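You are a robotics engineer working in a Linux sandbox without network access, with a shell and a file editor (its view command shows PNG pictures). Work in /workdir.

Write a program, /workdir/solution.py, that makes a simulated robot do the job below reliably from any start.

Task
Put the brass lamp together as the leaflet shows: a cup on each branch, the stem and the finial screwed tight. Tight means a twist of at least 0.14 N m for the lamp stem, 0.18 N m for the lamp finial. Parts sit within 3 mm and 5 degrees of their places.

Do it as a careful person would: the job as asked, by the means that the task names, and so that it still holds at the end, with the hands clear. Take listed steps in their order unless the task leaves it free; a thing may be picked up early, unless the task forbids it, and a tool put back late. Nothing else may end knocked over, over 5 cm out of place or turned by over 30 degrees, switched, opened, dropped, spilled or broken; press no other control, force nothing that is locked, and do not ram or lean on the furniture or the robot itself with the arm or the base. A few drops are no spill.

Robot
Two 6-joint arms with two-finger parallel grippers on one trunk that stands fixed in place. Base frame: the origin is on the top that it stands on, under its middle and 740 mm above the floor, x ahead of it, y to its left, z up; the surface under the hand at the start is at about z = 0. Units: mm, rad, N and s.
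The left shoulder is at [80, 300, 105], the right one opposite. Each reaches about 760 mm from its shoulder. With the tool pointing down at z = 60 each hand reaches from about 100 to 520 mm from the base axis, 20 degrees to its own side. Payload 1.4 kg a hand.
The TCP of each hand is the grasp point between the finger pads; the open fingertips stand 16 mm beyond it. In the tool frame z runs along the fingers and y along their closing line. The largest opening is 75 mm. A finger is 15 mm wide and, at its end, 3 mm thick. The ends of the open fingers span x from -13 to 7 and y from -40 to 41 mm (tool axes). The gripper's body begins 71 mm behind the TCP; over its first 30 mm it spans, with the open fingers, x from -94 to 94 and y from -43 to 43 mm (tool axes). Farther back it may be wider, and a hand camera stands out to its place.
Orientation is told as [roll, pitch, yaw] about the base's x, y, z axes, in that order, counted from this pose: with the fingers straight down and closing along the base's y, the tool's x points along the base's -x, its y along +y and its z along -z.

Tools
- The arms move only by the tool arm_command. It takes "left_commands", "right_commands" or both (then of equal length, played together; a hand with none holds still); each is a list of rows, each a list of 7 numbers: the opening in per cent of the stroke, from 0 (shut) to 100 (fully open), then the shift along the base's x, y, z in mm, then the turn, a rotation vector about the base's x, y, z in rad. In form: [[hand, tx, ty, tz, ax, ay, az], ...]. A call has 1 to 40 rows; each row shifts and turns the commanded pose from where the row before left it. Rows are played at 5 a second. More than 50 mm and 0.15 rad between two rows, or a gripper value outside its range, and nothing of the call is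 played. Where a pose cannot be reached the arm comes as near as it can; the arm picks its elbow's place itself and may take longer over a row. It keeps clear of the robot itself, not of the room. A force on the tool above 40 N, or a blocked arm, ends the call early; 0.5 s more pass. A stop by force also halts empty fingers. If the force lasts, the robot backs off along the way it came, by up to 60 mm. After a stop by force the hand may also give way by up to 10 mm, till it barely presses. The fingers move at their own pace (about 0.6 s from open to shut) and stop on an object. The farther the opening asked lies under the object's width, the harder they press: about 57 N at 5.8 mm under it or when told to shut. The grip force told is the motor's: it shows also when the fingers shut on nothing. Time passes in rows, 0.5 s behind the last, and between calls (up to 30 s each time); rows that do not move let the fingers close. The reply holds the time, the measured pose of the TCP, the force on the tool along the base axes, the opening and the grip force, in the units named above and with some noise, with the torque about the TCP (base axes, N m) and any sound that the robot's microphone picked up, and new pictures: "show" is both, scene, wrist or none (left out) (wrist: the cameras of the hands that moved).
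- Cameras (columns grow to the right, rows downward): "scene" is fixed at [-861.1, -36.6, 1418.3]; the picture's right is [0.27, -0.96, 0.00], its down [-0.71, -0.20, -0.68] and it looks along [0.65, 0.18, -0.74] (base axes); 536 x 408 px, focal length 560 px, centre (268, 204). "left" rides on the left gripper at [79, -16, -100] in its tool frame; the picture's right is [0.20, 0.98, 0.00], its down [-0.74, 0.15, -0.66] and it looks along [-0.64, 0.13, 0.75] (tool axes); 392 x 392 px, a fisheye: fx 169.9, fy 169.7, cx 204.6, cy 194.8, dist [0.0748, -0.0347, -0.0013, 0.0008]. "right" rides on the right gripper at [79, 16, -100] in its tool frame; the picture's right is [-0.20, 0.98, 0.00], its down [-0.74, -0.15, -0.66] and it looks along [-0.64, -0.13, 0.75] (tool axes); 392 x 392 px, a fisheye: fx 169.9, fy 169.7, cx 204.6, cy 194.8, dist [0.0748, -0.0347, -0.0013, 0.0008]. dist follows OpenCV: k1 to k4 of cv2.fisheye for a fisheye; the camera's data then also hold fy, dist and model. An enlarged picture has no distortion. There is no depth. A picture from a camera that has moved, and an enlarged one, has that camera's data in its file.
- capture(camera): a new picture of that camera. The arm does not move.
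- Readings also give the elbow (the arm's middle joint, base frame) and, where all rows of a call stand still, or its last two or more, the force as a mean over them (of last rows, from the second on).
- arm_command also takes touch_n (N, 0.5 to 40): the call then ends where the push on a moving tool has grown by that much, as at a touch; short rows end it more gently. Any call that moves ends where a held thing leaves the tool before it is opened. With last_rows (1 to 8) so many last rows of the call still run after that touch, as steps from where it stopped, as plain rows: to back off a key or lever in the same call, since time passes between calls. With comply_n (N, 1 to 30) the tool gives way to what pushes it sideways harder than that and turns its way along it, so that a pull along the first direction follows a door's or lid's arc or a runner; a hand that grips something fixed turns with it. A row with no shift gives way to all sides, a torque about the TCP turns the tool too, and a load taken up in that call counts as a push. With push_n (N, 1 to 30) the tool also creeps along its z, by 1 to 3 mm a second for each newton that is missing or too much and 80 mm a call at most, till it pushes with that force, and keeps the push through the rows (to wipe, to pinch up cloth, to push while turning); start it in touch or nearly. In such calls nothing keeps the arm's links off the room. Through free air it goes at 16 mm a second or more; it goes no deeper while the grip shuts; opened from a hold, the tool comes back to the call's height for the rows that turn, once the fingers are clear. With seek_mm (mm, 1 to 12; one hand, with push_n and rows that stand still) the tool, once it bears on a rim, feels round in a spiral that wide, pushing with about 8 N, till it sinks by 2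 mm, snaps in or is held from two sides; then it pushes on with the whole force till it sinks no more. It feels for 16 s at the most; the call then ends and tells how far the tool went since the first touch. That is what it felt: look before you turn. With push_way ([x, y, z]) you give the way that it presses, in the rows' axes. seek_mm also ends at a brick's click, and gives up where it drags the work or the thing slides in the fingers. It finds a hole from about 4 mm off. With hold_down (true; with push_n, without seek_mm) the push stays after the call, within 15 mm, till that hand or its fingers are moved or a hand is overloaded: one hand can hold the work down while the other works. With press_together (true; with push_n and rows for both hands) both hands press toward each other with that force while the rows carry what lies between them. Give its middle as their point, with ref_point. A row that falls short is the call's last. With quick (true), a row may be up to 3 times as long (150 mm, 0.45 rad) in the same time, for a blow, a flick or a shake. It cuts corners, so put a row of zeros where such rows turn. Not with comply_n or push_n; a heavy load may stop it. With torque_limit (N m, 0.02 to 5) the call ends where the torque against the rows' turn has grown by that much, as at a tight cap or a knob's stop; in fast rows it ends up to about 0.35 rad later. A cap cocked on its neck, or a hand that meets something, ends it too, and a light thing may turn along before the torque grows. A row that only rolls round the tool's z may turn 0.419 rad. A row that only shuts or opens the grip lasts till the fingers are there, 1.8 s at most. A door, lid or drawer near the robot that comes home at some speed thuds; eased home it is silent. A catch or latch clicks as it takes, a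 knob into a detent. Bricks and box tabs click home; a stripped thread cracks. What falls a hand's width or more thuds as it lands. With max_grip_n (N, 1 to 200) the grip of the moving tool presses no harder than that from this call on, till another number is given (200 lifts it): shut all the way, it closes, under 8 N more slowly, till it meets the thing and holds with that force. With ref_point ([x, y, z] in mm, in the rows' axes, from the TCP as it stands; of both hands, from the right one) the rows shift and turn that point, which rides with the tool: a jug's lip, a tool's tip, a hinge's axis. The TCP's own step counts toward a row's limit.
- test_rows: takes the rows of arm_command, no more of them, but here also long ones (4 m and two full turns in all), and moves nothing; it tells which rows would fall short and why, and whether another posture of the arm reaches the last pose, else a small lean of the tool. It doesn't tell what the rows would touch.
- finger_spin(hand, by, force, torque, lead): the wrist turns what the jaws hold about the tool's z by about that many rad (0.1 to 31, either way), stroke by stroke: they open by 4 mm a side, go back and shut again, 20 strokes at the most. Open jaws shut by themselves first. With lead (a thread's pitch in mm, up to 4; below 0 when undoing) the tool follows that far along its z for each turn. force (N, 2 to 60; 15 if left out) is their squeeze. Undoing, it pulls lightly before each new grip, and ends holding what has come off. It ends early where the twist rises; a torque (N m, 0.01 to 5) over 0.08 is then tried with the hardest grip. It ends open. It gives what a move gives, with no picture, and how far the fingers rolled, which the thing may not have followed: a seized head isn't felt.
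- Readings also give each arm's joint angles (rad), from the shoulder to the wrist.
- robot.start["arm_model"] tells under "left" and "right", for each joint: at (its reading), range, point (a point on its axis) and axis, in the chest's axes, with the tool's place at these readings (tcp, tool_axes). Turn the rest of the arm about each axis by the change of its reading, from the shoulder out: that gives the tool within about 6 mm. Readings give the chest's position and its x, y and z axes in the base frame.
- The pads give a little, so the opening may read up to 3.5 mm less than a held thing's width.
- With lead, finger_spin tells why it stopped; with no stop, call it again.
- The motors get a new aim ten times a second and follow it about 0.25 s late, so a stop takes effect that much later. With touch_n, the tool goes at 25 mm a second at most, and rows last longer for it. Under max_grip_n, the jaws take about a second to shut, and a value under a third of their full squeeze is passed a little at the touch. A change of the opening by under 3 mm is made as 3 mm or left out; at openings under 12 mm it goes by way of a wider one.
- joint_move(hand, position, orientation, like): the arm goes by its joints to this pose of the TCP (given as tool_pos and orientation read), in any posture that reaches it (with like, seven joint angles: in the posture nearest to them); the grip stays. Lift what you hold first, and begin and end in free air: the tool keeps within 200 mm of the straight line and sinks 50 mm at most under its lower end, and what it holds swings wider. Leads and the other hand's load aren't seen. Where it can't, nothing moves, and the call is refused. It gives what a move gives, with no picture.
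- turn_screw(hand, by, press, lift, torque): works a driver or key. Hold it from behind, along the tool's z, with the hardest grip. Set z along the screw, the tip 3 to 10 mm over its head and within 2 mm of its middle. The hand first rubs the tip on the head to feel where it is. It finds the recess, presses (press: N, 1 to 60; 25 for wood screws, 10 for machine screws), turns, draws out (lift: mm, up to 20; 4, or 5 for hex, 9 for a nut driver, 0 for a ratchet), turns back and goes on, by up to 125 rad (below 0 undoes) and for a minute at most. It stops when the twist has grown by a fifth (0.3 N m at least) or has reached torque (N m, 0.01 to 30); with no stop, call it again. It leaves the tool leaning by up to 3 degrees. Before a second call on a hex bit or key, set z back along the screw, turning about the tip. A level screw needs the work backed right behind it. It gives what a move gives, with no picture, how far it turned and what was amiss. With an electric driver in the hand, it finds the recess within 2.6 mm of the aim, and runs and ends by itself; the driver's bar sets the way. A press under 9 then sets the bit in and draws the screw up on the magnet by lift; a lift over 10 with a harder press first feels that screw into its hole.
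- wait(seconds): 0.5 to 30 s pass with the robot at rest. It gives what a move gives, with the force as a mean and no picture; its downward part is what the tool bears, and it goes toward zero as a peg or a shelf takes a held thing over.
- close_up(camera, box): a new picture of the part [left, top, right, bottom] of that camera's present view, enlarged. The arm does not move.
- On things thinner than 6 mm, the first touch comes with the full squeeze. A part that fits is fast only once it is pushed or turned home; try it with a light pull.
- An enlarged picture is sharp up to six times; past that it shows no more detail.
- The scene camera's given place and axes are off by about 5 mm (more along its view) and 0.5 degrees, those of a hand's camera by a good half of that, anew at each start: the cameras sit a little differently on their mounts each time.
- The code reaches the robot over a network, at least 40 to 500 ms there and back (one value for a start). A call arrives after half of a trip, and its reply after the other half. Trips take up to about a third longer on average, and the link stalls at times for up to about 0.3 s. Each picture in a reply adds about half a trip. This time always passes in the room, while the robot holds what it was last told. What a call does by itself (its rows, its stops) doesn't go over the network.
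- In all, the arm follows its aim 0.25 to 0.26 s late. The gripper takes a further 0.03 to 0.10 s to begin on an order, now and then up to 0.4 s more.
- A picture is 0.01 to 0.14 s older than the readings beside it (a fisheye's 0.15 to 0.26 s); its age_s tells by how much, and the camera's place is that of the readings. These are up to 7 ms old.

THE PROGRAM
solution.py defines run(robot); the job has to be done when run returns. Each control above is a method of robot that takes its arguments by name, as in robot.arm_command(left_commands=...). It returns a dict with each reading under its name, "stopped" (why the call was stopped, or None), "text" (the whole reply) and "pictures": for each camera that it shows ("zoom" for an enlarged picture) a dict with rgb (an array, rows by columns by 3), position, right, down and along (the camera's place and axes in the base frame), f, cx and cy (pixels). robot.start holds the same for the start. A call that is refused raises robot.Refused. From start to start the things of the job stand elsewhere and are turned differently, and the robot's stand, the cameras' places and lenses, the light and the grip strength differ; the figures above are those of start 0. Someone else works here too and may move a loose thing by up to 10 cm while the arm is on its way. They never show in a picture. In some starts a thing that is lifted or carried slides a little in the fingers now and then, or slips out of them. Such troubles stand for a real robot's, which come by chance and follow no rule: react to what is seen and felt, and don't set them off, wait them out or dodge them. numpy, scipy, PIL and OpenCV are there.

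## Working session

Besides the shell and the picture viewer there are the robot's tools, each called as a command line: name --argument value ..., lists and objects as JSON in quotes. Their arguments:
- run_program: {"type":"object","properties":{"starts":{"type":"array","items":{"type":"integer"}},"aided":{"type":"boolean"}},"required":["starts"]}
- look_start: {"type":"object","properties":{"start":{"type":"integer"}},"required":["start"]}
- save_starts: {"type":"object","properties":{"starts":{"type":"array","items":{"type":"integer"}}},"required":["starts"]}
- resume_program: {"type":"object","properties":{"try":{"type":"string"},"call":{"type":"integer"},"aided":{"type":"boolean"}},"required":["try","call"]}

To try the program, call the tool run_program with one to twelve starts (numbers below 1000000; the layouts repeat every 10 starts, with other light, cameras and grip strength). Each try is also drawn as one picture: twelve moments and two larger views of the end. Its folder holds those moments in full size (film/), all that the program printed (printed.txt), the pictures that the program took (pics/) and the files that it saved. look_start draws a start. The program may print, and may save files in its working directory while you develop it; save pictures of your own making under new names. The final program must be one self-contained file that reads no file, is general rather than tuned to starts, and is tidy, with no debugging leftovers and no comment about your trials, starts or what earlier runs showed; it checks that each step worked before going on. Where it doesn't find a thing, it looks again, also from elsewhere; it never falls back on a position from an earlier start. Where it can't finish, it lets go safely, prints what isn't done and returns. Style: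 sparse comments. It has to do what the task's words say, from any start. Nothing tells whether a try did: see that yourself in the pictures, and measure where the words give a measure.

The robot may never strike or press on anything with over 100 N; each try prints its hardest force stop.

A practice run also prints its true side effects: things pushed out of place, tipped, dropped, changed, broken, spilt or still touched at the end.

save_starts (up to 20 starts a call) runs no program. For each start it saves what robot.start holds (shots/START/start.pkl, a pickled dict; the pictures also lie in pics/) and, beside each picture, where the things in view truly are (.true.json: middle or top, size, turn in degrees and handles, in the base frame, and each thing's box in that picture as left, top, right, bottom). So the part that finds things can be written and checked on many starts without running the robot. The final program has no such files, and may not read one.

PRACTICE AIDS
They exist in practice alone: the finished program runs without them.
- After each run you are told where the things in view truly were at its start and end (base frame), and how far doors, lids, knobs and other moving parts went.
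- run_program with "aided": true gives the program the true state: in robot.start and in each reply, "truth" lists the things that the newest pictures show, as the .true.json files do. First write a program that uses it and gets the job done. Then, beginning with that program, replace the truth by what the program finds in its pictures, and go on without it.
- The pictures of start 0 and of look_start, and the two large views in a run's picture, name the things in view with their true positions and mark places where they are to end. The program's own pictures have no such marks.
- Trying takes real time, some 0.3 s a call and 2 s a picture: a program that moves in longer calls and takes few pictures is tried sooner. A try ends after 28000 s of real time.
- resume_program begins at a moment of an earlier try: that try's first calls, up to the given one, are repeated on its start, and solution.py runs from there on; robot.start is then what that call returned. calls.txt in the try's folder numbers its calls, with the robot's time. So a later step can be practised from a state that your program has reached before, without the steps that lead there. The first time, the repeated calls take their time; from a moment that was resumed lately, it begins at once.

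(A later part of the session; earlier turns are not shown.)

```bash
cd /workdir/src; cat d_body.py e_belief.py f_arm.py
```

```text
# ---------------------------------------------------------------- the robot's build

SIDES = {'left': 1, 'right': -1}
DOWN = np.diag([-1., 1., -1.])
LOW = np.array([-2.583, -1.536, .53, -1.536, .33, -2.059])
HIGH = np.array([2.583, 2.059, 3.054, 1.536, 2.81, 2.059])
AXES = (2, 1, 1, 1, 0, 2)
ZEROS = np.array([0, 0, 1, 1, 1, 0]) * np.pi / 2
LINKS = np.array([(0, 0, 0), (20, 0, 0), (0, 0, 264), (245, 0, 60), (0, 0, -74), (0, 0, 0)])
TOOL = pose(DOWN, (-44, 0, -166.3))
STROKE = 75.


def chain(base, q):
    """The frames of the six links and the tool, for any array of joint angles."""
    q = np.asarray(q, float) - ZEROS
    c, s, T, frames = np.cos(q), np.sin(q), base, []
    for k, axis in enumerate(AXES):
        step = np.zeros(q.shape[:-1] + (4, 4))
        i, j = (axis + 1) % 3, (axis + 2) % 3
        step[..., axis, axis] = step[..., 3, 3] = 1
        step[..., i, i] = step[..., j, j] = c[..., k]
        step[..., j, i], step[..., i, j], step[..., :3, 3] = s[..., k], -s[..., k], LINKS[k]
        frames.append(T := T @ step)
    return np.stack(frames + [T @ TOOL], -3)


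def joint_axes(frames):
    return np.stack([frames[..., k, :3, axis] for k, axis in enumerate(AXES)], -2)


def joint_steps(frames):
    """The turns of the joints that shift the tool by a millimetre along x, y and z."""
    axes = joint_axes(frames)
    J = np.concatenate([np.cross(axes, frames[..., 6:, :3, 3] - frames[..., :6, :3, 3]) / 1000, axes], -1)
    return np.linalg.solve(J @ np.swapaxes(J, -1, -2) + .015 ** 2 * np.eye(6), J[..., :3]) / 1000


def solve(base, T):
    """Joint angles for any array of tool poses; nan where out of reach."""
    W = inv(base) @ T @ inv(TOOL)
    x, y, z = np.moveaxis(W[..., :3, 3], -1, 0)
    turn = np.arctan2(y, x)
    c, s = np.cos(turn)[..., None], np.sin(turn)[..., None]
    ahead, aside = c * W[..., 0, :3] + s * W[..., 1, :3], c * W[..., 1, :3] - s * W[..., 0, :3]
    pitch = np.arctan2(ahead[..., 2], W[..., 2, 2])
    u, v = np.hypot(x, y) - 20 + 74 * np.sin(pitch), z + 74 * np.cos(pitch)
    forearm = np.hypot(245, 60)
    k = (u * u + v * v - 264 ** 2 - forearm ** 2) / (2 * 264 * forearm)
    bend = np.arccos(np.where(np.abs(k) < 1, k, np.nan))
    q1 = np.arctan2(u, v) - np.arctan2(forearm * np.sin(bend), 264 + forearm * k)
    q2 = bend + np.arctan2(60, 245)
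    return np.stack([turn, q1, q2, pitch + np.pi - q1 - q2, np.arccos(np.clip(aside[..., 2], -1, 1)),
                     np.arctan2(aside[..., 0], aside[..., 1])], -1)


def leeway(q):
    """How far the joints are from their stops."""
    return np.nan_to_num(np.minimum(q - LOW, HIGH - q).min(-1), nan=-9)


def beads(a, b, radius, gap=None):
    """A row of balls (x, y, z, radius) from a to b."""
    n = int(np.ceil(norm(np.subtract(b, a)) / (gap or radius))) + 1
    return np.c_[np.linspace(a, b, n), np.full(n, radius)]


def finger_balls():
    rows = []
    for z in (14.5, 12, 9, 5.5, 1.5, -3, -8, -14, -21, -29, -38, -50):
        r = np.interp(z, (-52, -10, 16), (10.5, 3.3, 1.5))
        back = np.interp(z, (-50, -40, -28, -10, 4), (-92, -53, -37, -20, -7.3))
        y = .04 * (16 - z) + r
        rows.append(beads((7.3 - r, y, z), (min(back + r, 7.3 - r), y, z), r, 1.5 * r + .5))
    return np.vstack(rows)


FINGER = finger_balls()
PALM = np.vstack([beads((-84, y, -71), (-2, y, -71), 12, 14) for y in (-30, -15, 0, 15, 30)]
                 + [beads((-44, 0, -100), (-44, 0, -165), 32, 22), beads((-80, -10, -92), (-80, 10, -92), 16)])
LIMBS = {0: beads((0, 0, -90), (12, 0, 0), 45, 30),
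         1: np.vstack([beads((0, 0, 50), (0, 0, 220), 35, 28), beads((0, -14, 264), (0, 14, 264), 44)]),
         2: np.vstack([beads((20, 0, 55), (190, 0, 60), 34, 28), beads((245, -10, 60), (245, 10, 60), 38)]),
         3: np.vstack([beads((50, 0, -74), (66, 0, -74), 37), beads((20, 0, -25), (50, 0, -45), 30)])}
PLINTH = beads((0, -77, -68), (0, 77, -68), 40, 20)
MAST = np.vstack([beads((0, 0, 10), (-5, 0, 50), 56), beads((-5, 0, 85), (-155, 0, 560), 30, 24), beads((-155, 0, 560), (-155, 0, 720), 40)])


def hand_balls(opening, eye):
    """The fingers, the palm and the camera on its stalk, in the tool's frame."""
    finger = FINGER + [0, opening / 2, 0, 0]
    stalk = np.array([-10, 0, -114, 8]) + np.arange(9)[:, None] / 8 * np.r_[eye + [16, 0, 107], 0]
    stalk[-1, 3] = 17
    return np.vstack([finger, finger * [1, -1, 1, 1], PALM, stalk])


def moved(T, balls):
    """Balls carried by any array of poses."""
    centres = balls[:, :3] @ np.swapaxes(T[..., :3, :3], -1, -2) + T[..., None, :3, 3]
    return np.concatenate([centres, np.broadcast_to(balls[:, 3:], centres.shape[:-1] + (1,))], -1)


class Balls:
    """Balls as something that blocks the view."""

    def __init__(self, balls):
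        self.balls = balls

    def hides(self, eye, points):
        c, d = self.balls[:, :3] - eye, points - eye
        length = norm(d)[:, None]
        along = np.clip(unit(d) @ c.T, 0, length)
        miss = (c * c).sum(1) - 2 * along * (unit(d) @ c.T) + along ** 2
        return ((miss < self.balls[:, 3] ** 2) & (along < length) & (norm(c) > self.balls[:, 3] + 12)).any(1)
# ---------------------------------------------------------------- what is believed about poses

class Belief:
    """One Kalman filter over the poses of things, of the cameras and the arms' errors."""

    def __init__(self):
        self.P, self.members = np.zeros((0, 0)), []

    def add(self, member, cov):
        n = len(self.P)
        self.members.append(member)
        self.P = np.pad(self.P, (0, len(cov)))
        self.P[n:, n:] = cov
        return slice(n, len(self.P))

    def relative(self, a, b):
        """The pose of b in a (None: the table's frame) and its Jacobian."""
        if a is None:
            return b.T, adjoint(inv(b.T)) @ b.jacobian()
        return inv(a.T) @ b.T, adjoint(inv(b.T)) @ (b.jacobian() - a.jacobian())

    def expect(self, a, b):
        T, H = self.relative(a, b)
        return T, H @ self.P @ H.T

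    def absorb(self, a, b, best, info, noise):
        """Takes in a fit whose most likely pose, under the expectation widened by noise, is best."""
        total = np.zeros(len(self.P))
        for _ in range(3):
            T, H = self.relative(a, b)
            S = H @ self.P @ H.T + noise
            K = self.P @ H.T @ np.linalg.inv(S)
            step = K @ (untwist(inv(T) @ best) + H @ total) - total
            total += step
            for member in self.members:
                member.nudge(step[member.index])
        self.P -= K @ (S - np.linalg.inv(np.linalg.inv(S) + info)) @ K.T
        self.P = (self.P + self.P.T) / 2

    def measure(self, a, b, seen, info):
        noise = spread(.02, .02)
        T, S = self.expect(a, b)
        d = np.linalg.solve(np.linalg.inv(S + noise) + info, info @ untwist(inv(T) @ seen))
        self.absorb(a, b, T @ twist(d), info, noise)


class Frame:
    """An uncertain pose, fixed to a parent frame or to the table."""

    def __init__(self, belief, parent, local, cov):
        self.belief, self.parent, self.local = belief, parent, local
        self.index = belief.add(self, cov)

    @property
    def T(self):
        return self.parent.T @ self.local if self.parent else self.local

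    def nudge(self, d):
        self.local = self.local @ twist(d)

    def jacobian(self):
        J = self.parent.jacobian() if self.parent else np.zeros((6, len(self.belief.P)))
        J[:, self.index] += adjoint(self.T)
        return J

    def loosen(self, cov):
        self.belief.P[self.index, self.index] += cov

    def reset(self, parent, local, cov):
        self.parent, self.local = parent, local
        self.belief.P[self.index] = self.belief.P[:, self.index] = 0
        self.loosen(cov)

    def attach(self, parent, cov):
        """Stays where it is, but rides on parent from now on."""
        self.local, H = self.belief.relative(parent, self)
        self.parent, P = parent, self.belief.P
        P[self.index] = H @ P
        P[:, self.index] = P @ H.T
        self.loosen(cov)
# ---------------------------------------------------------------- an arm

WANDER = np.array([.07, .06, .06, .1, .1, .1]) * DEG


class Arm:
    """Readings, commands and the errors between the read and the true pose of one arm."""

    def __init__(self, robot, belief, side):
        self.robot, self.belief, self.side = robot, belief, side
        self.told_base = shift(60, 300 * SIDES[side], 105)
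        self.base = Frame(belief, None, self.told_base, spread(2, (.5, 1.1, .4)))
        # joint offsets, their give under load, a shift of the tool, and offsets that change with each move
        self.errors = np.zeros(21)
        self.errors[9:11] = .5 * DEG
        sizes = np.r_[.4, .6, .6, 3.5, 2, 2.5, 0, .25, .2, .3, .35, .2] * DEG
        self.index = belief.add(self, np.diag(np.r_[sizes, 11, 6, 5, WANDER] ** 2))
        self.q, self.held, self.load, self.calibrated = None, None, 0., False
        self.note(robot.start)
        self.aim, self.opening = self.read.copy(), self.width
        self.view = View(robot.start['pictures'][side])
        self.mount = inv(self.read) @ self.view.T
        self.camera = Frame(belief, self, self.mount, spread(2.5, .4))

    def nudge(self, d):
        self.errors += d

    def weight(self, frames):
        """The torque of the hand's weight and its load about each joint (N m)."""
        mass = np.array([-44, 0, -90, 1.]) + self.load * np.array([0, 0, 0, 1])
        lever = frames[..., 6:, :3, :] @ mass - mass[3] * frames[..., :6, :3, 3]
        return (np.cross(lever, [0, 0, -.01]) * joint_axes(frames)).sum(-1)

    def loosen(self, factor):
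        part = slice(self.index.stop - 6, self.index.stop)
        self.belief.P[part, part] += factor * np.diag(WANDER ** 2)

    def offsets(self, q):
        e, frames = self.errors, chain(self.told_base, q)
        return e[:6] + e[6:12] * self.weight(frames) + joint_steps(frames) @ e[12:15] + e[15:]

    def lagging(self, q):
        """How many rows the joints need to follow each step of a list of readings."""
        steps = joint_steps(chain(self.told_base, q)) @ self.errors[12:15]
        return np.nan_to_num(np.abs(np.diff(steps, axis=0)).max(1)) / .02

    def frames(self, q):
        """The true frames of the links at the joint readings q."""
        return chain(self.base.T, q + self.offsets(q))

    def joints(self, T, rounds=1):
        """The joint readings at which the tool truly has the pose T."""
        aim = shift(*-self.errors[12:15]) @ T
        for _ in range(rounds):
            q = solve(self.base.T, aim) - self.errors[:6]
            aim = T @ np.linalg.inv(self.frames(q)[..., 6, :, :]) @ aim
        bent = solve(self.base.T, T)[..., 2:3] > .36
        return np.where(bent, solve(self.base.T, aim) - self.errors[:6], np.nan)

    @property
    def T(self):
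        return self.frames(self.q)[6]

    def jacobian(self):
        frames, told = self.frames(self.q), chain(self.told_base, self.q)
        screws = np.c_[np.cross(frames[:6, :3, 3], joint_axes(frames)), joint_axes(frames)].T
        J = self.base.jacobian()
        J[:, self.index] = np.c_[screws, screws * self.weight(told), screws @ joint_steps(told), screws]
        return J

    def balls(self, q, opening):
        """The hand and the links as balls, for any array of joint readings."""
        frames = self.frames(q)
        hand = moved(frames[..., 6, :, :], hand_balls(opening, self.mount[:3, 3]))
        return np.concatenate([hand] + [moved(frames[..., k, :, :], b) for k, b in LIMBS.items()], -2)

    def set_read(self, T):
        q = solve(self.told_base, T)
        if np.isnan(q).any():
            return
        if self.q is not None:
            travel = np.abs(q - self.q)
            keep = np.exp(-travel / .3 - norm(travel) / 2)
            P, part = self.belief.P, slice(self.index.stop - 6, self.index.stop)
            self.errors[15:] *= keep
            P[part] *= keep[:, None]
            P[:, part] *= keep
            P[part, part] += np.diag(WANDER ** 2 * (1 - keep ** 2))
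        self.read, self.q = T, q

    def note(self, reply):
        reading = {key[len(self.side) + 1:]: value for key, value in reply.items() if key.startswith(self.side + '_')}
        self.set_read(pose(Rotation.from_euler('xyz', reading['orientation']).as_matrix() @ DOWN, reading['tool_pos']))
        self.width, self.squeeze = reading['grip_width'], reading['gripper_force']
        self.force = np.array(reading.get('mean force', reading['contact_force']))
        self.torque = np.array(reading['wrist_torque'])

    def rows(self, poses, openings=None):
        """The argument that commands these read poses, a row each."""
        per_cent = np.clip(100 * np.broadcast_to(openings or self.opening, len(poses)) / STROKE, 0, 100)
        return {self.side + '_commands': [np.r_[hand, b[:3, 3] - a[:3, 3], rotvec(b[:3, :3] @ a[:3, :3].T)].tolist()
                                          for hand, a, b in zip(per_cent, [self.aim] + poses, poses)]}

    def send(self, poses, openings=None, **options):
        reply = self.robot.arm_command(**self.rows(poses, openings), **options)
        self.note(reply)
        stopped = reply['stopped'] or next((key for key in reply if 'out of reach' in key), None)
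        self.aim = self.read.copy() if stopped else poses[-1]
        return stopped

    def accepts(self, poses):
        """Tells whether the robot would go all the way through these read poses."""
        some = poses[::-1][::1 + len(poses) // 38][::-1]
        return not any('fall short' in key for key in self.robot.test_rows(**self.rows(some)))

    def play(self, poses, rest=0, trust=.5, **options):
        """Commands the read poses, a row each; tells why the call was stopped, if it was."""
        poses = poses + poses[-1:] * rest
        for first in range(0, len(poses), 40):
            if stopped := self.send(poses[first:first + 40], **options):
                return stopped
        lag = untwist(inv(self.aim) @ self.read)
        self.aim = self.aim @ twist(lag * trust * np.repeat([1, .5], 3))

    def paced(self, start, goal, mm):
        """The read poses of a straight joint move, a row each, easing in and out."""
        dense = densify(np.array([start, goal]), .01)
        T = chain(self.told_base, dense)[:, 6]
        turn = norm(Rotation.from_matrix(T[1:, :3, :3] @ T[:-1, :3, :3].transpose(0, 2, 1)).as_rotvec())
        cost = np.max([norm(np.diff(T[:, :3, 3], axis=0)) / mm, turn / .12, np.abs(np.diff(dense, axis=0)).max(1) / .15,
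                       self.lagging(dense)], 0)
        length = np.r_[0, np.cumsum(cost + 1e-9)]
        ramp = np.arange(1, int(length[-1]) + 3.)
        pace = np.minimum(1, .4 * np.minimum(ramp, ramp[::-1]))
        while pace.sum() < length[-1]:
            pace = np.insert(pace, len(pace) // 2, 1.)
        share = np.interp(np.cumsum(pace) / pace.sum() * length[-1], length, np.linspace(0, 1, len(dense)))
        return list(chain(self.told_base, start + share[:, None] * (goal - start))[:, 6])

    def course(self, path):
        """The read poses that lead through a list of joint readings."""
        start = solve(self.told_base, self.aim)
        path = [self.q if np.isnan(start).any() else start, *path]
        return [T for a, b in zip(path, path[1:]) for T in self.paced(a, b, 26 if self.held else 40)]

    def glide(self, *goals, mm=8., rad=.05, **options):
        """Moves the tool along straight lines through true poses."""
        q = self.joints(np.array(goals), 3)
        if leeway(q).min() < -.025:
            return 'out of reach'
        poses = [self.aim]
        for goal, rows in zip(chain(self.told_base, q)[:, 6], self.lagging(np.vstack([self.q, q]))):
            start = poses[-1]
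            d = untwist(inv(start) @ goal)
            n = int(np.ceil(max(norm(d[:3]) / mm, norm(d[3:]) / rad, rows, 1e-3)))
            poses += [start @ twist(d * k / n) for k in range(1, n + 1)]
        return self.play(poses[1:], **options)

    def open(self, opening):
        self.opening = min(opening, STROKE)
        self.send([self.aim] * 3)

    def shut(self, width):
        """Closes gently on something of this width, then grips; tells whether it is there."""
        self.opening = 0
        self.send([self.aim] * 5, [width + 4, max(width - 2.5, 0), 0, 0, 0])
        trace('gripped', width, self.width, self.squeeze)
        return max(width - 6, 1.5) < self.width < width + 4

    def hold(self, thing):
        self.held, self.load, self.held_width = thing, MASS[thing.kind] if thing else 0., self.width

    def still_holds(self):
        return self.width > max(1.5, .4 * self.held_width)


def densify(path, step):
    counts = np.ceil(np.abs(np.diff(path, axis=0)).max(1) / step + 1e-9).astype(int)
    return np.vstack([path[:1]] + [np.linspace(a, b, n + 1)[1:] for a, b, n in zip(path, path[1:], counts)])
```

```bash
cd /workdir/src; cat g_world.py h_moves.py
```

```text
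# ---------------------------------------------------------------- the room

SURFACE = {kind: shape.surface(3. if shape.radius > 100 else 2.) for kind, shape in SHAPES.items()}
LEAFLET_POINTS, CAN_POINTS = LEAFLET.surface(7.), CAN_BERTH.surface(7.)
TREES = {kind: cKDTree(points) for kind, points in SURFACE.items()}
CARGO = {kind: np.pad(shape.surface(5.), ((0, 0), (0, 1))) for kind, shape in SHAPES.items()}


def about(shape, T, cov):
    """A covariance of moves about a shape's middle along the table's axes, as one of its twists."""
    A = adjoint(inv(T) @ shift(*apply(T, shape.middle)))
    return A @ cov @ A.T


class Thing(Frame):
    def __init__(self, belief, kind, T, cov):
        super().__init__(belief, None, T, cov)
        self.kind, self.seat, self.seats = kind, None, {}
        self.propped, self.handy, self.moves, self.trust = False, False, 0, 1.

    @property
    def shape(self):
        return SHAPES[self.kind]

    @property
    def middle(self):
        return apply(self.T, self.shape.middle)

    @property
    def lift(self):
        """How far it must be raised to come free."""
        return JOINTS[self.kind][2] + 12 if isinstance(self.parent, Thing) else 25

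    def moved_from(self, T):
        ends = self.shape.hull if self.kind == 'branch' else self.shape.hull * EZ
        return norm(apply(self.T, ends) - apply(T, ends)).max()

    def freedom(self, mm, degrees):
        """The covariance of a small move; a thing on the table stays on it."""
        flat = not (self.parent or self.propped)
        return about(self.shape, self.T, spread(mm * np.array([1, 1, .02 ** flat]), degrees * np.array([.02 ** flat, .02 ** flat, 1])))


class World:
    def __init__(self, robot):
        self.robot, self.belief = robot, Belief()
        self.arms = {side: Arm(robot, self.belief, side) for side in SIDES}
        self.view = View(robot.start['pictures']['scene'])
        self.camera = Frame(self.belief, None, self.view.T, spread((5, 5, 9), .55))
        self.table = Frame(self.belief, None, np.eye(4), spread(0, 0))
        self.things, self.rng = [], np.random.default_rng(1)
        self.leaflet = self.wall = self.edges = self.last_seen = None
        # the tool's pose in the step under way, those at which steps failed, and the failures in a row
        self.attempt, self.failed, self.setbacks = None, [], 0
        # the grasps in which a part has swung round
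        self.blamed = []

    @property
    def foot(self):
        return next((t for t in self.things if t.kind == 'foot'), None)

    @property
    def held(self):
        return [arm.held for arm in self.arms.values() if arm.held]

    @property
    def props(self):
        cans = [apply(t.T, CAN_POINTS) for t in self.things if t.kind == 'can']
        return cans + ([apply(self.leaflet.T, LEAFLET_POINTS)] if self.leaflet else [])

    @property
    def planes(self):
        return [np.r_[-self.wall.T[:3, 0], self.wall.T[:3, 0] @ self.wall.T[:3, 3]]] if self.wall else []

    @property
    def focus(self):
        return self.foot.middle if self.foot else np.mean([t.middle for t in self.things] + [[350, 0, 60]], 0)

    def other(self, arm):
        return next(a for a in self.arms.values() if a is not arm)

    def forget(self, thing):
        """Drops a thing that is not where it was believed to be."""
        self.things.remove(thing)
        self.last_seen = thing.middle
        if thing.seat:
            thing.seat.part, thing.seat.done = None, False

    def margin(self, points):
        """How far points lie inside the table's edge."""
        return -(points[..., :2] @ self.edges[:, :2].T + self.edges[:, 2]).max(-1)

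    def enlarge(self, arm, points, border=.12):
        """A close-up of these points from an arm's camera or (None) the scene's."""
        eye = arm or self
        box = eye.view.box_for(apply(inv(eye.camera.T), points), border)
        reply = self.robot.close_up(camera=arm.side if arm else 'scene', box=box.tolist())
        view = View(reply['pictures']['zoom'])
        if arm:
            arm.set_read(view.T @ inv(arm.mount))
        return view

    def blockers(self, camera, thing):
        """What may stand between a camera and a thing."""
        back, eye = inv(camera.T), camera.T[:3, 3]
        ray = unit(thing.middle - eye)
        others = [(t.shape, back @ t.T) for t in self.things if t is not thing
                  and norm(np.cross(t.middle - eye, ray)) < t.shape.radius + thing.shape.radius]
        balls = np.vstack([arm.balls(arm.q, arm.width) for arm in self.arms.values()])
        near = norm(np.cross(balls[:, :3] - eye, ray)) < balls[:, 3] + thing.shape.radius
        return others + [(Balls(balls[near] + [0, 0, 0, .7]), back)]

    def study(self, arm, view, thing, least=.42):
        """Fits a thing in a picture and takes the fit in, if it is good."""
        camera = (arm or self).camera
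        others = self.blockers(camera, thing)
        for again in (False, True):
            prior, cov = self.belief.expect(camera, thing)
            sight = np.r_[inv(prior)[:3, 3], 0, 0, 0]
            noise = spread(.12, .15) + np.outer(sight, sight) * (.003 if arm else .006) ** 2
            found = fit(view, thing.shape, prior, cov + noise, others)
            d = untwist(inv(prior) @ found.T)
            found.surprise = np.sqrt(d @ np.linalg.solve(cov + noise, d))
            found.good = found.quality > least
            trace('study', self, arm, view, thing, prior, found)
            if again or not found.good or found.surprise < 3.5:
                break
            for mover in {arm, thing.parent} & set(self.arms.values()):
                mover.loosen(found.surprise ** 2 / 4)
            if arm and thing.kind in MASS and not thing.parent and found.surprise > 4.5:
                thing.propped = True
                thing.loosen(thing.freedom(2, 3))
            thing.loosen(thing.freedom(.1 * found.surprise, .15 * found.surprise))
        if found.good:
            self.belief.absorb(camera, thing, found.T, found.info, noise)
        return found

    def outline(self, arm, thing):
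        """Points that enclose a thing, wherever it may be."""
        _, cov = self.belief.expect((arm or self).camera, thing)
        doubt = 2 * np.sqrt(np.diag(cov)[:3].max())
        hull = thing.shape.hull
        return apply(thing.T, hull + doubt * unit(hull - thing.shape.middle))

    def look(self, arm, *things, points=None, least=.42):
        view = self.enlarge(arm, np.vstack([self.outline(arm, t) for t in things]) if points is None else points)
        return [self.study(arm, view, t, least).good for t in things]


class Space:
    """Tells how far an arm, with what it holds, stays clear of the rest."""

    def __init__(self, world, arm, without=(), extra=()):
        self.arm, self.planes, self.failed, self.blamed, self.shy = arm, world.planes, world.failed, world.blamed, 0
        things = [t for t in world.things if t not in without and t is not arm.held]
        self.parts = cKDTree(np.vstack([apply(t.T, SURFACE[t.kind]) for t in things] + list(extra) + [[0, 0, -999]]))
        self.props = cKDTree(np.vstack(world.props + [[0, 0, -999]]))
        other = world.other(arm)
        rest = moved(other.frames(other.q)[0], LIMBS[0]) if other in without else other.balls(other.q, other.width)
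        self.balls = np.vstack([rest + [0, 0, 0, 14], moved(other.told_base, PLINTH) + [0, 0, 0, 6], MAST])

    def gap(self, balls, far=30.):
        """The clearance of any array of sets of balls, up to far."""
        centres, radii = balls[..., :3], balls[..., 3]
        gaps = np.minimum(centres[..., 2] - radii + np.where((radii > 0) & (radii < 4), 4, 1.5), far)
        for plane in self.planes:
            gaps = np.minimum(gaps, centres @ plane[:3] + plane[3] - radii)
        for group in (radii < 6, radii >= 6):
            if group.any():
                reach = radii[group].max() + far
                for tree, doubt in ((self.parts, 0), (self.props, 4)):
                    d = tree.query(centres[group], distance_upper_bound=reach + doubt)[0]
                    gaps[group] = np.minimum(gaps[group], d - radii[group] - doubt)
        flat = centres.reshape(-1, 3)
        low, high = flat.min(0) - 50 - far, flat.max(0) + 50 + far
        near = self.balls[((self.balls[:, :3] + self.balls[:, 3:] > low) & (self.balls[:, :3] - self.balls[:, 3:] < high)).all(1)]
        if len(near):
            d = cdist(flat, near[:, :3]) - near[:, 3]
            gaps = np.minimum(gaps, d.min(1).reshape(radii.shape) - radii - 8)
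        return gaps.min(-1)

    def clearance(self, q, opening, cargo=None, far=30.):
        """The clearance at joint readings q; cargo are balls in the tool's frame."""
        arm, q = self.arm, np.atleast_2d(q)
        frames = arm.frames(q)
        hand = hand_balls(opening, arm.mount[:3, 3])
        balls = moved(frames[:, 6], hand if cargo is None else np.vstack([hand, cargo]))
        limbs = {k: moved(frames[:, k], b) for k, b in LIMBS.items()}
        gaps = self.gap(np.concatenate([balls, limbs[1], limbs[2], limbs[3]], 1), far)
        coarse = np.concatenate([balls[:, :2 * len(FINGER):7], balls[:, 2 * len(FINGER):len(hand)], balls[:, len(hand)::9]], 1)
        coarse = coarse[:, coarse[0, :, 3] < 30]
        # the robot keeps a margin of its own round its body
        fixed = np.vstack([MAST[:8], moved(arm.told_base, PLINTH)])
        own = [limbs[0], limbs[1], limbs[2][:, :-2], np.broadcast_to(fixed, (len(q), *fixed.shape))]
        own = np.concatenate([b + [0, 0, 0, m + self.shy] for b, m in zip(own, (26, 14, 5, 14))], 1)
        d = norm(coarse[:, :, None, :3] - own[:, None, :, :3]) - coarse[:, :, None, 3] - own[:, None, :, 3]
        return np.minimum(gaps, 4 * d.min((1, 2)))


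def cargo_of(thing, grip):
    return moved(grip, CARGO[thing.kind])


def waypoints(arm, ends, rng):
    """Joint readings above, behind and between the two ends of a move."""
    poses = []
    for _ in range(260):
        share = rng.choice([0, 1, rng.random()])
        T = arm.frames(ends[0] + share * (ends[1] - ends[0]))[6]
        out, size = unit((T[:3, 3] - arm.base.T[:3, 3]) * [1, 1, 0]), rng.uniform(.1, 1)
        turn = rot(np.cross(out, EZ) * rng.uniform(0, size) + rng.normal(size=3) * .15 * size)
        step = EZ * rng.uniform(100, 240) - out * rng.uniform(-40, 160) + rng.normal(size=3) * 50
        poses.append(pose(turn @ T[:3, :3], T[:3, 3] + size * step))
    for T in arm.frames(ends)[:, 6]:
        poses += [shift(*d * way) @ T for d in (20, 45, 80) for way in (EZ, -T[:3, 2], unit(EZ - T[:3, 2]))]
    lifted = [q + [0, -back, back - up, up / 2, 0, 0] for q in ends for back, up in ((.15, .1), (.3, .25), (.55, .45))]
    stray = ends[rng.integers(2, size=60)] + rng.normal(size=(60, 6)) * [.4, .3, .3, .4, .3, .5] - [0, .3, 0, 0, 0, 0]
    q = np.vstack([arm.joints(np.array(poses), 0), np.clip(np.vstack([lifted, stray]), LOW + .05, HIGH - .05)])
    return q[leeway(q) > .02]


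def find_path(space, start, goal, opening, cargo):
    """A list of joint readings from start to goal that keeps clear, or None."""
    ends, rng = np.array([start, goal]), np.random.default_rng()

    def height(q):
        balls = moved(space.arm.frames(q)[:, 6], hand_balls(opening, space.arm.mount[:3, 3]))
        return (balls[..., 2] - balls[..., 3]).min(1)

    tight, low = space.clearance(ends, opening, cargo) - .5, height(ends) - 2

    def usable(q, margin):
        away = np.abs(q[:, None] - ends).max(2)
        need = np.minimum((tight + 3 * margin * np.maximum(away - .03, 0)).min(1), margin)
        floor = np.minimum((low + 12 * margin * np.maximum(away - .12, 0)).min(1), 62)
        return (height(q) >= floor) & (space.clearance(q, opening, cargo, margin) >= need)

    def free(a, b, margin):
        q = densify(np.array([a, b]), .035)
        return all(usable(q[k::4], margin).all() for k in (2, 0, 1, 3) if k < len(q))

    def way_out(q):
        for _ in range(9):
            steps = q + unit(rng.normal(size=(40, 6))) * [.07, .07, .09, .14, .14, .14]
            gaps = space.clearance(steps, opening, cargo, 32)
            best = np.argmax(gaps + .1 * np.minimum(height(steps), 90) - 99 * (leeway(steps) < 0))
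            yield (q := steps[best])
            if gaps[best] > 30:
                break

    if free(start, goal, 14):
        return [start, goal]
    for margin in (14, 11, 7):
        q = waypoints(space.arm, ends, rng)
        q = np.vstack([ends, *way_out(start), *way_out(goal)] + [part[usable(part, margin + 3)] for part in np.array_split(q, 8)])
        cost, excess = norm((q[:, None] - q) * [1.3, 1.3, 1, .6, .5, .3]), np.maximum(height(q) - low.max() - 30, 0)
        cost = cost + .4 * cost ** 2 + .1 + .002 * (excess[:, None] + excess)
        cost[0, 1] = cost[1, 0] = np.inf
        checked = set()
        for _ in range(150):
            before, path = dijkstra(cost, indices=0, return_predecessors=True)[1], [1]
            while before[path[0]] >= 0:
                path.insert(0, before[path[0]])
            if path[0] != 0:
                break
            for a, b in set(zip(path, path[1:])) - checked:
                if not free(q[a], q[b], margin):
                    alike = np.exp(-(norm(q - q[a])[:, None] ** 2 + norm(q - q[b]) ** 2) / .2)
                    cost += .3 * (alike + alike.T)
                    cost[a, b] = cost[b, a] = np.inf
                    break
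                checked.add((a, b))
            else:
                for k in path[1:-1]:
                    if free(q[path[path.index(k) - 1]], q[path[path.index(k) + 1]], margin + 2):
                        path.remove(k)
                return list(q[path])
# ---------------------------------------------------------------- moving about

FOLDED = ((-.5, 1.75, 1.3, np.pi / 2, 0), (-.75, 1.9, 1.45, np.pi / 2, 0))


class Trouble(Exception):
    """A step did not work."""


def must(stopped):
    if stopped:
        raise Trouble(stopped)


def travel(world, arm, goal):
    """Takes the arm to the joint readings goal on a free path; a folded arm swings round high up."""
    cargo = cargo_of(arm.held, arm.held.local) if arm.held else None
    space, opening = Space(world, arm), max(arm.opening, arm.width)
    folded = [min(norm(np.array(FOLDED) - q[1:])) < .15 for q in (arm.q, goal)]
    via = np.r_[goal[0], arm.q[1:]] if folded[0] else np.r_[arm.q[0], goal[1:]]
    for space.shy in (0, 12, 25):
        path = None
        if any(folded) and abs(goal[0] - arm.q[0]) > .5 and space.clearance(via, opening, cargo)[0] > 20:
            legs = [find_path(space, a, b, opening, cargo) for a, b in ((arm.q, via), (via, goal))]
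            path = legs[0] + legs[1][1:] if all(legs) else None
        path = path or find_path(space, arm.q, goal, opening, cargo)
        if path is None:
            break
        poses = arm.course(path[1:])
        if arm.accepts(poses):
            return must(arm.play(poses, rest=1))
        trace('refused path', space.shy)
    raise Trouble('no free path')


def viewpoints(world, arm, target, distance, margin, height):
    """Joint readings from which the camera sees the target past the fingers."""
    rng, poses = world.rng, []
    for _ in range(200):
        R = rz(heading(target - arm.base.T[:3, 3]) + rng.normal() * .7) @ ry(-rng.uniform(0, 1.2)) @ rz(rng.uniform(-1.9, 1.9)) @ DOWN
        ray = unit([rng.uniform(-.4, .15), rng.uniform(-.3, .3), 1])
        poses.append(pose(R, target - R @ (arm.mount[:3, 3] + ray * rng.uniform(*distance))))
    q = arm.joints(np.array(poses))
    q = q[leeway(q) > .08]
    balls = arm.balls(q, arm.opening)[:, :2 * len(FINGER) + len(PALM) + 9]
    q = q[(balls[..., 2] - balls[..., 3]).min(1) > height]
    return q[Space(world, arm).clearance(q, arm.opening, far=margin + 5) > margin] if len(q) else q


def go_to_any(world, arm, choices):
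    for q in choices[:4]:
        try:
            travel(world, arm, q)
            return True
        except Trouble:
            pass
    return False


def calibrate(world, arm):
    """Looks at the foot from varied postures to learn the arm's errors."""
    seen, good = [arm.q], 0
    for _ in range(16):
        q = viewpoints(world, arm, world.foot.middle, *(((200, 330), 45, 100) if good < 2 else ((170, 300), 25, 80)))
        if len(q) and go_to_any(world, arm, q[np.argsort(.45 * norm(q - arm.q) - cdist(q, seen).min(1))]):
            seen.append(arm.q)
            good += world.look(arm, world.foot)[0] or follow_foot(world) and world.look(arm, world.foot)[0]
        if good == 10:
            break
    if good < 4:
        raise Trouble('the hand camera does not see the foot')
    arm.calibrated = True
    trace('calibrated', arm.side, good, arm.errors[:12] / DEG, arm.errors[12:15], untwist(inv(arm.told_base) @ arm.base.T) / [1, 1, 1, DEG, DEG, DEG])


def prepare(world, arm):
    """Calibrates an arm before its first work; tells whether that was due."""
    if arm.calibrated:
        return False
    make_room(world, arm, world.foot.middle)
    calibrate(world, arm)
    return True


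def crowding(balls, place):
    """How near, seen from above, the raised parts of an arm come to a place."""
    return np.where(balls[..., 2] > 190, norm(balls[..., :2] - place[:2]) - balls[..., 3], 999).min(-1)


def park(world, arm, least=0., places=()):
    """Folds an arm up out of the way of the lamp and these places, swung round by at least least."""
    q = np.array([(a, *rest) for a in np.arange(-120, 121, 15) * DEG for rest in FOLDED])
    q = q[(Space(world, arm).clearance(q, arm.opening, far=45) > 40) & (np.abs(q[:, 0] - arm.q[0]) >= least)]
    balls = arm.balls(q, arm.opening)
    busy = np.array([world.focus, world.other(arm).base.T[:3, 3] / 3 + [150, 0, 0]])
    room = norm(balls[:, :, None, :2] - busy[:, :2]).min((1, 2))
    sights = world.focus + world.rng.normal(size=(60, 3)) * [70, 70, 40]
    cost = [Balls(b).hides(world.camera.T[:3, 3], sights).mean() for b in balls] - np.minimum(room, 300) / 200 + .3 * np.abs(q[:, 0])
    cost -= .15 * (np.abs(q - arm.q).max(1) < .1)
    for place in places:
        cost += 3 * np.maximum(1 - crowding(balls, place) / 150, 0)
    if len(q) and np.abs(arm.q - q[np.argmin(cost)]).max() > .1:
        go_to_any(world, arm, q[np.argsort(cost)])


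def make_room(world, arm, *places):
    """Parks the other arm if it is near these places."""
    other = world.other(arm)
    way = np.vstack([beads(arm.base.T[:3, 3], p, 50) for p in places])
    balls = other.balls(other.q, other.width)
    if cdist(balls[:2 * len(FINGER) + len(PALM), :2], way[:, :2]).min() < 200 or min(crowding(balls, p) for p in places) < 120:
        park(world, other, places=places)


def settle(arm, goal, tolerance=.5, tries=4):
    """Brings the tool to the true pose goal in short, slow steps."""
    for _ in range(tries):
        must(arm.glide(goal, mm=2.5, rad=.03, trust=.7))
        if norm(arm.T[:3, 3] - goal[:3, 3]) < tolerance:
            break
```

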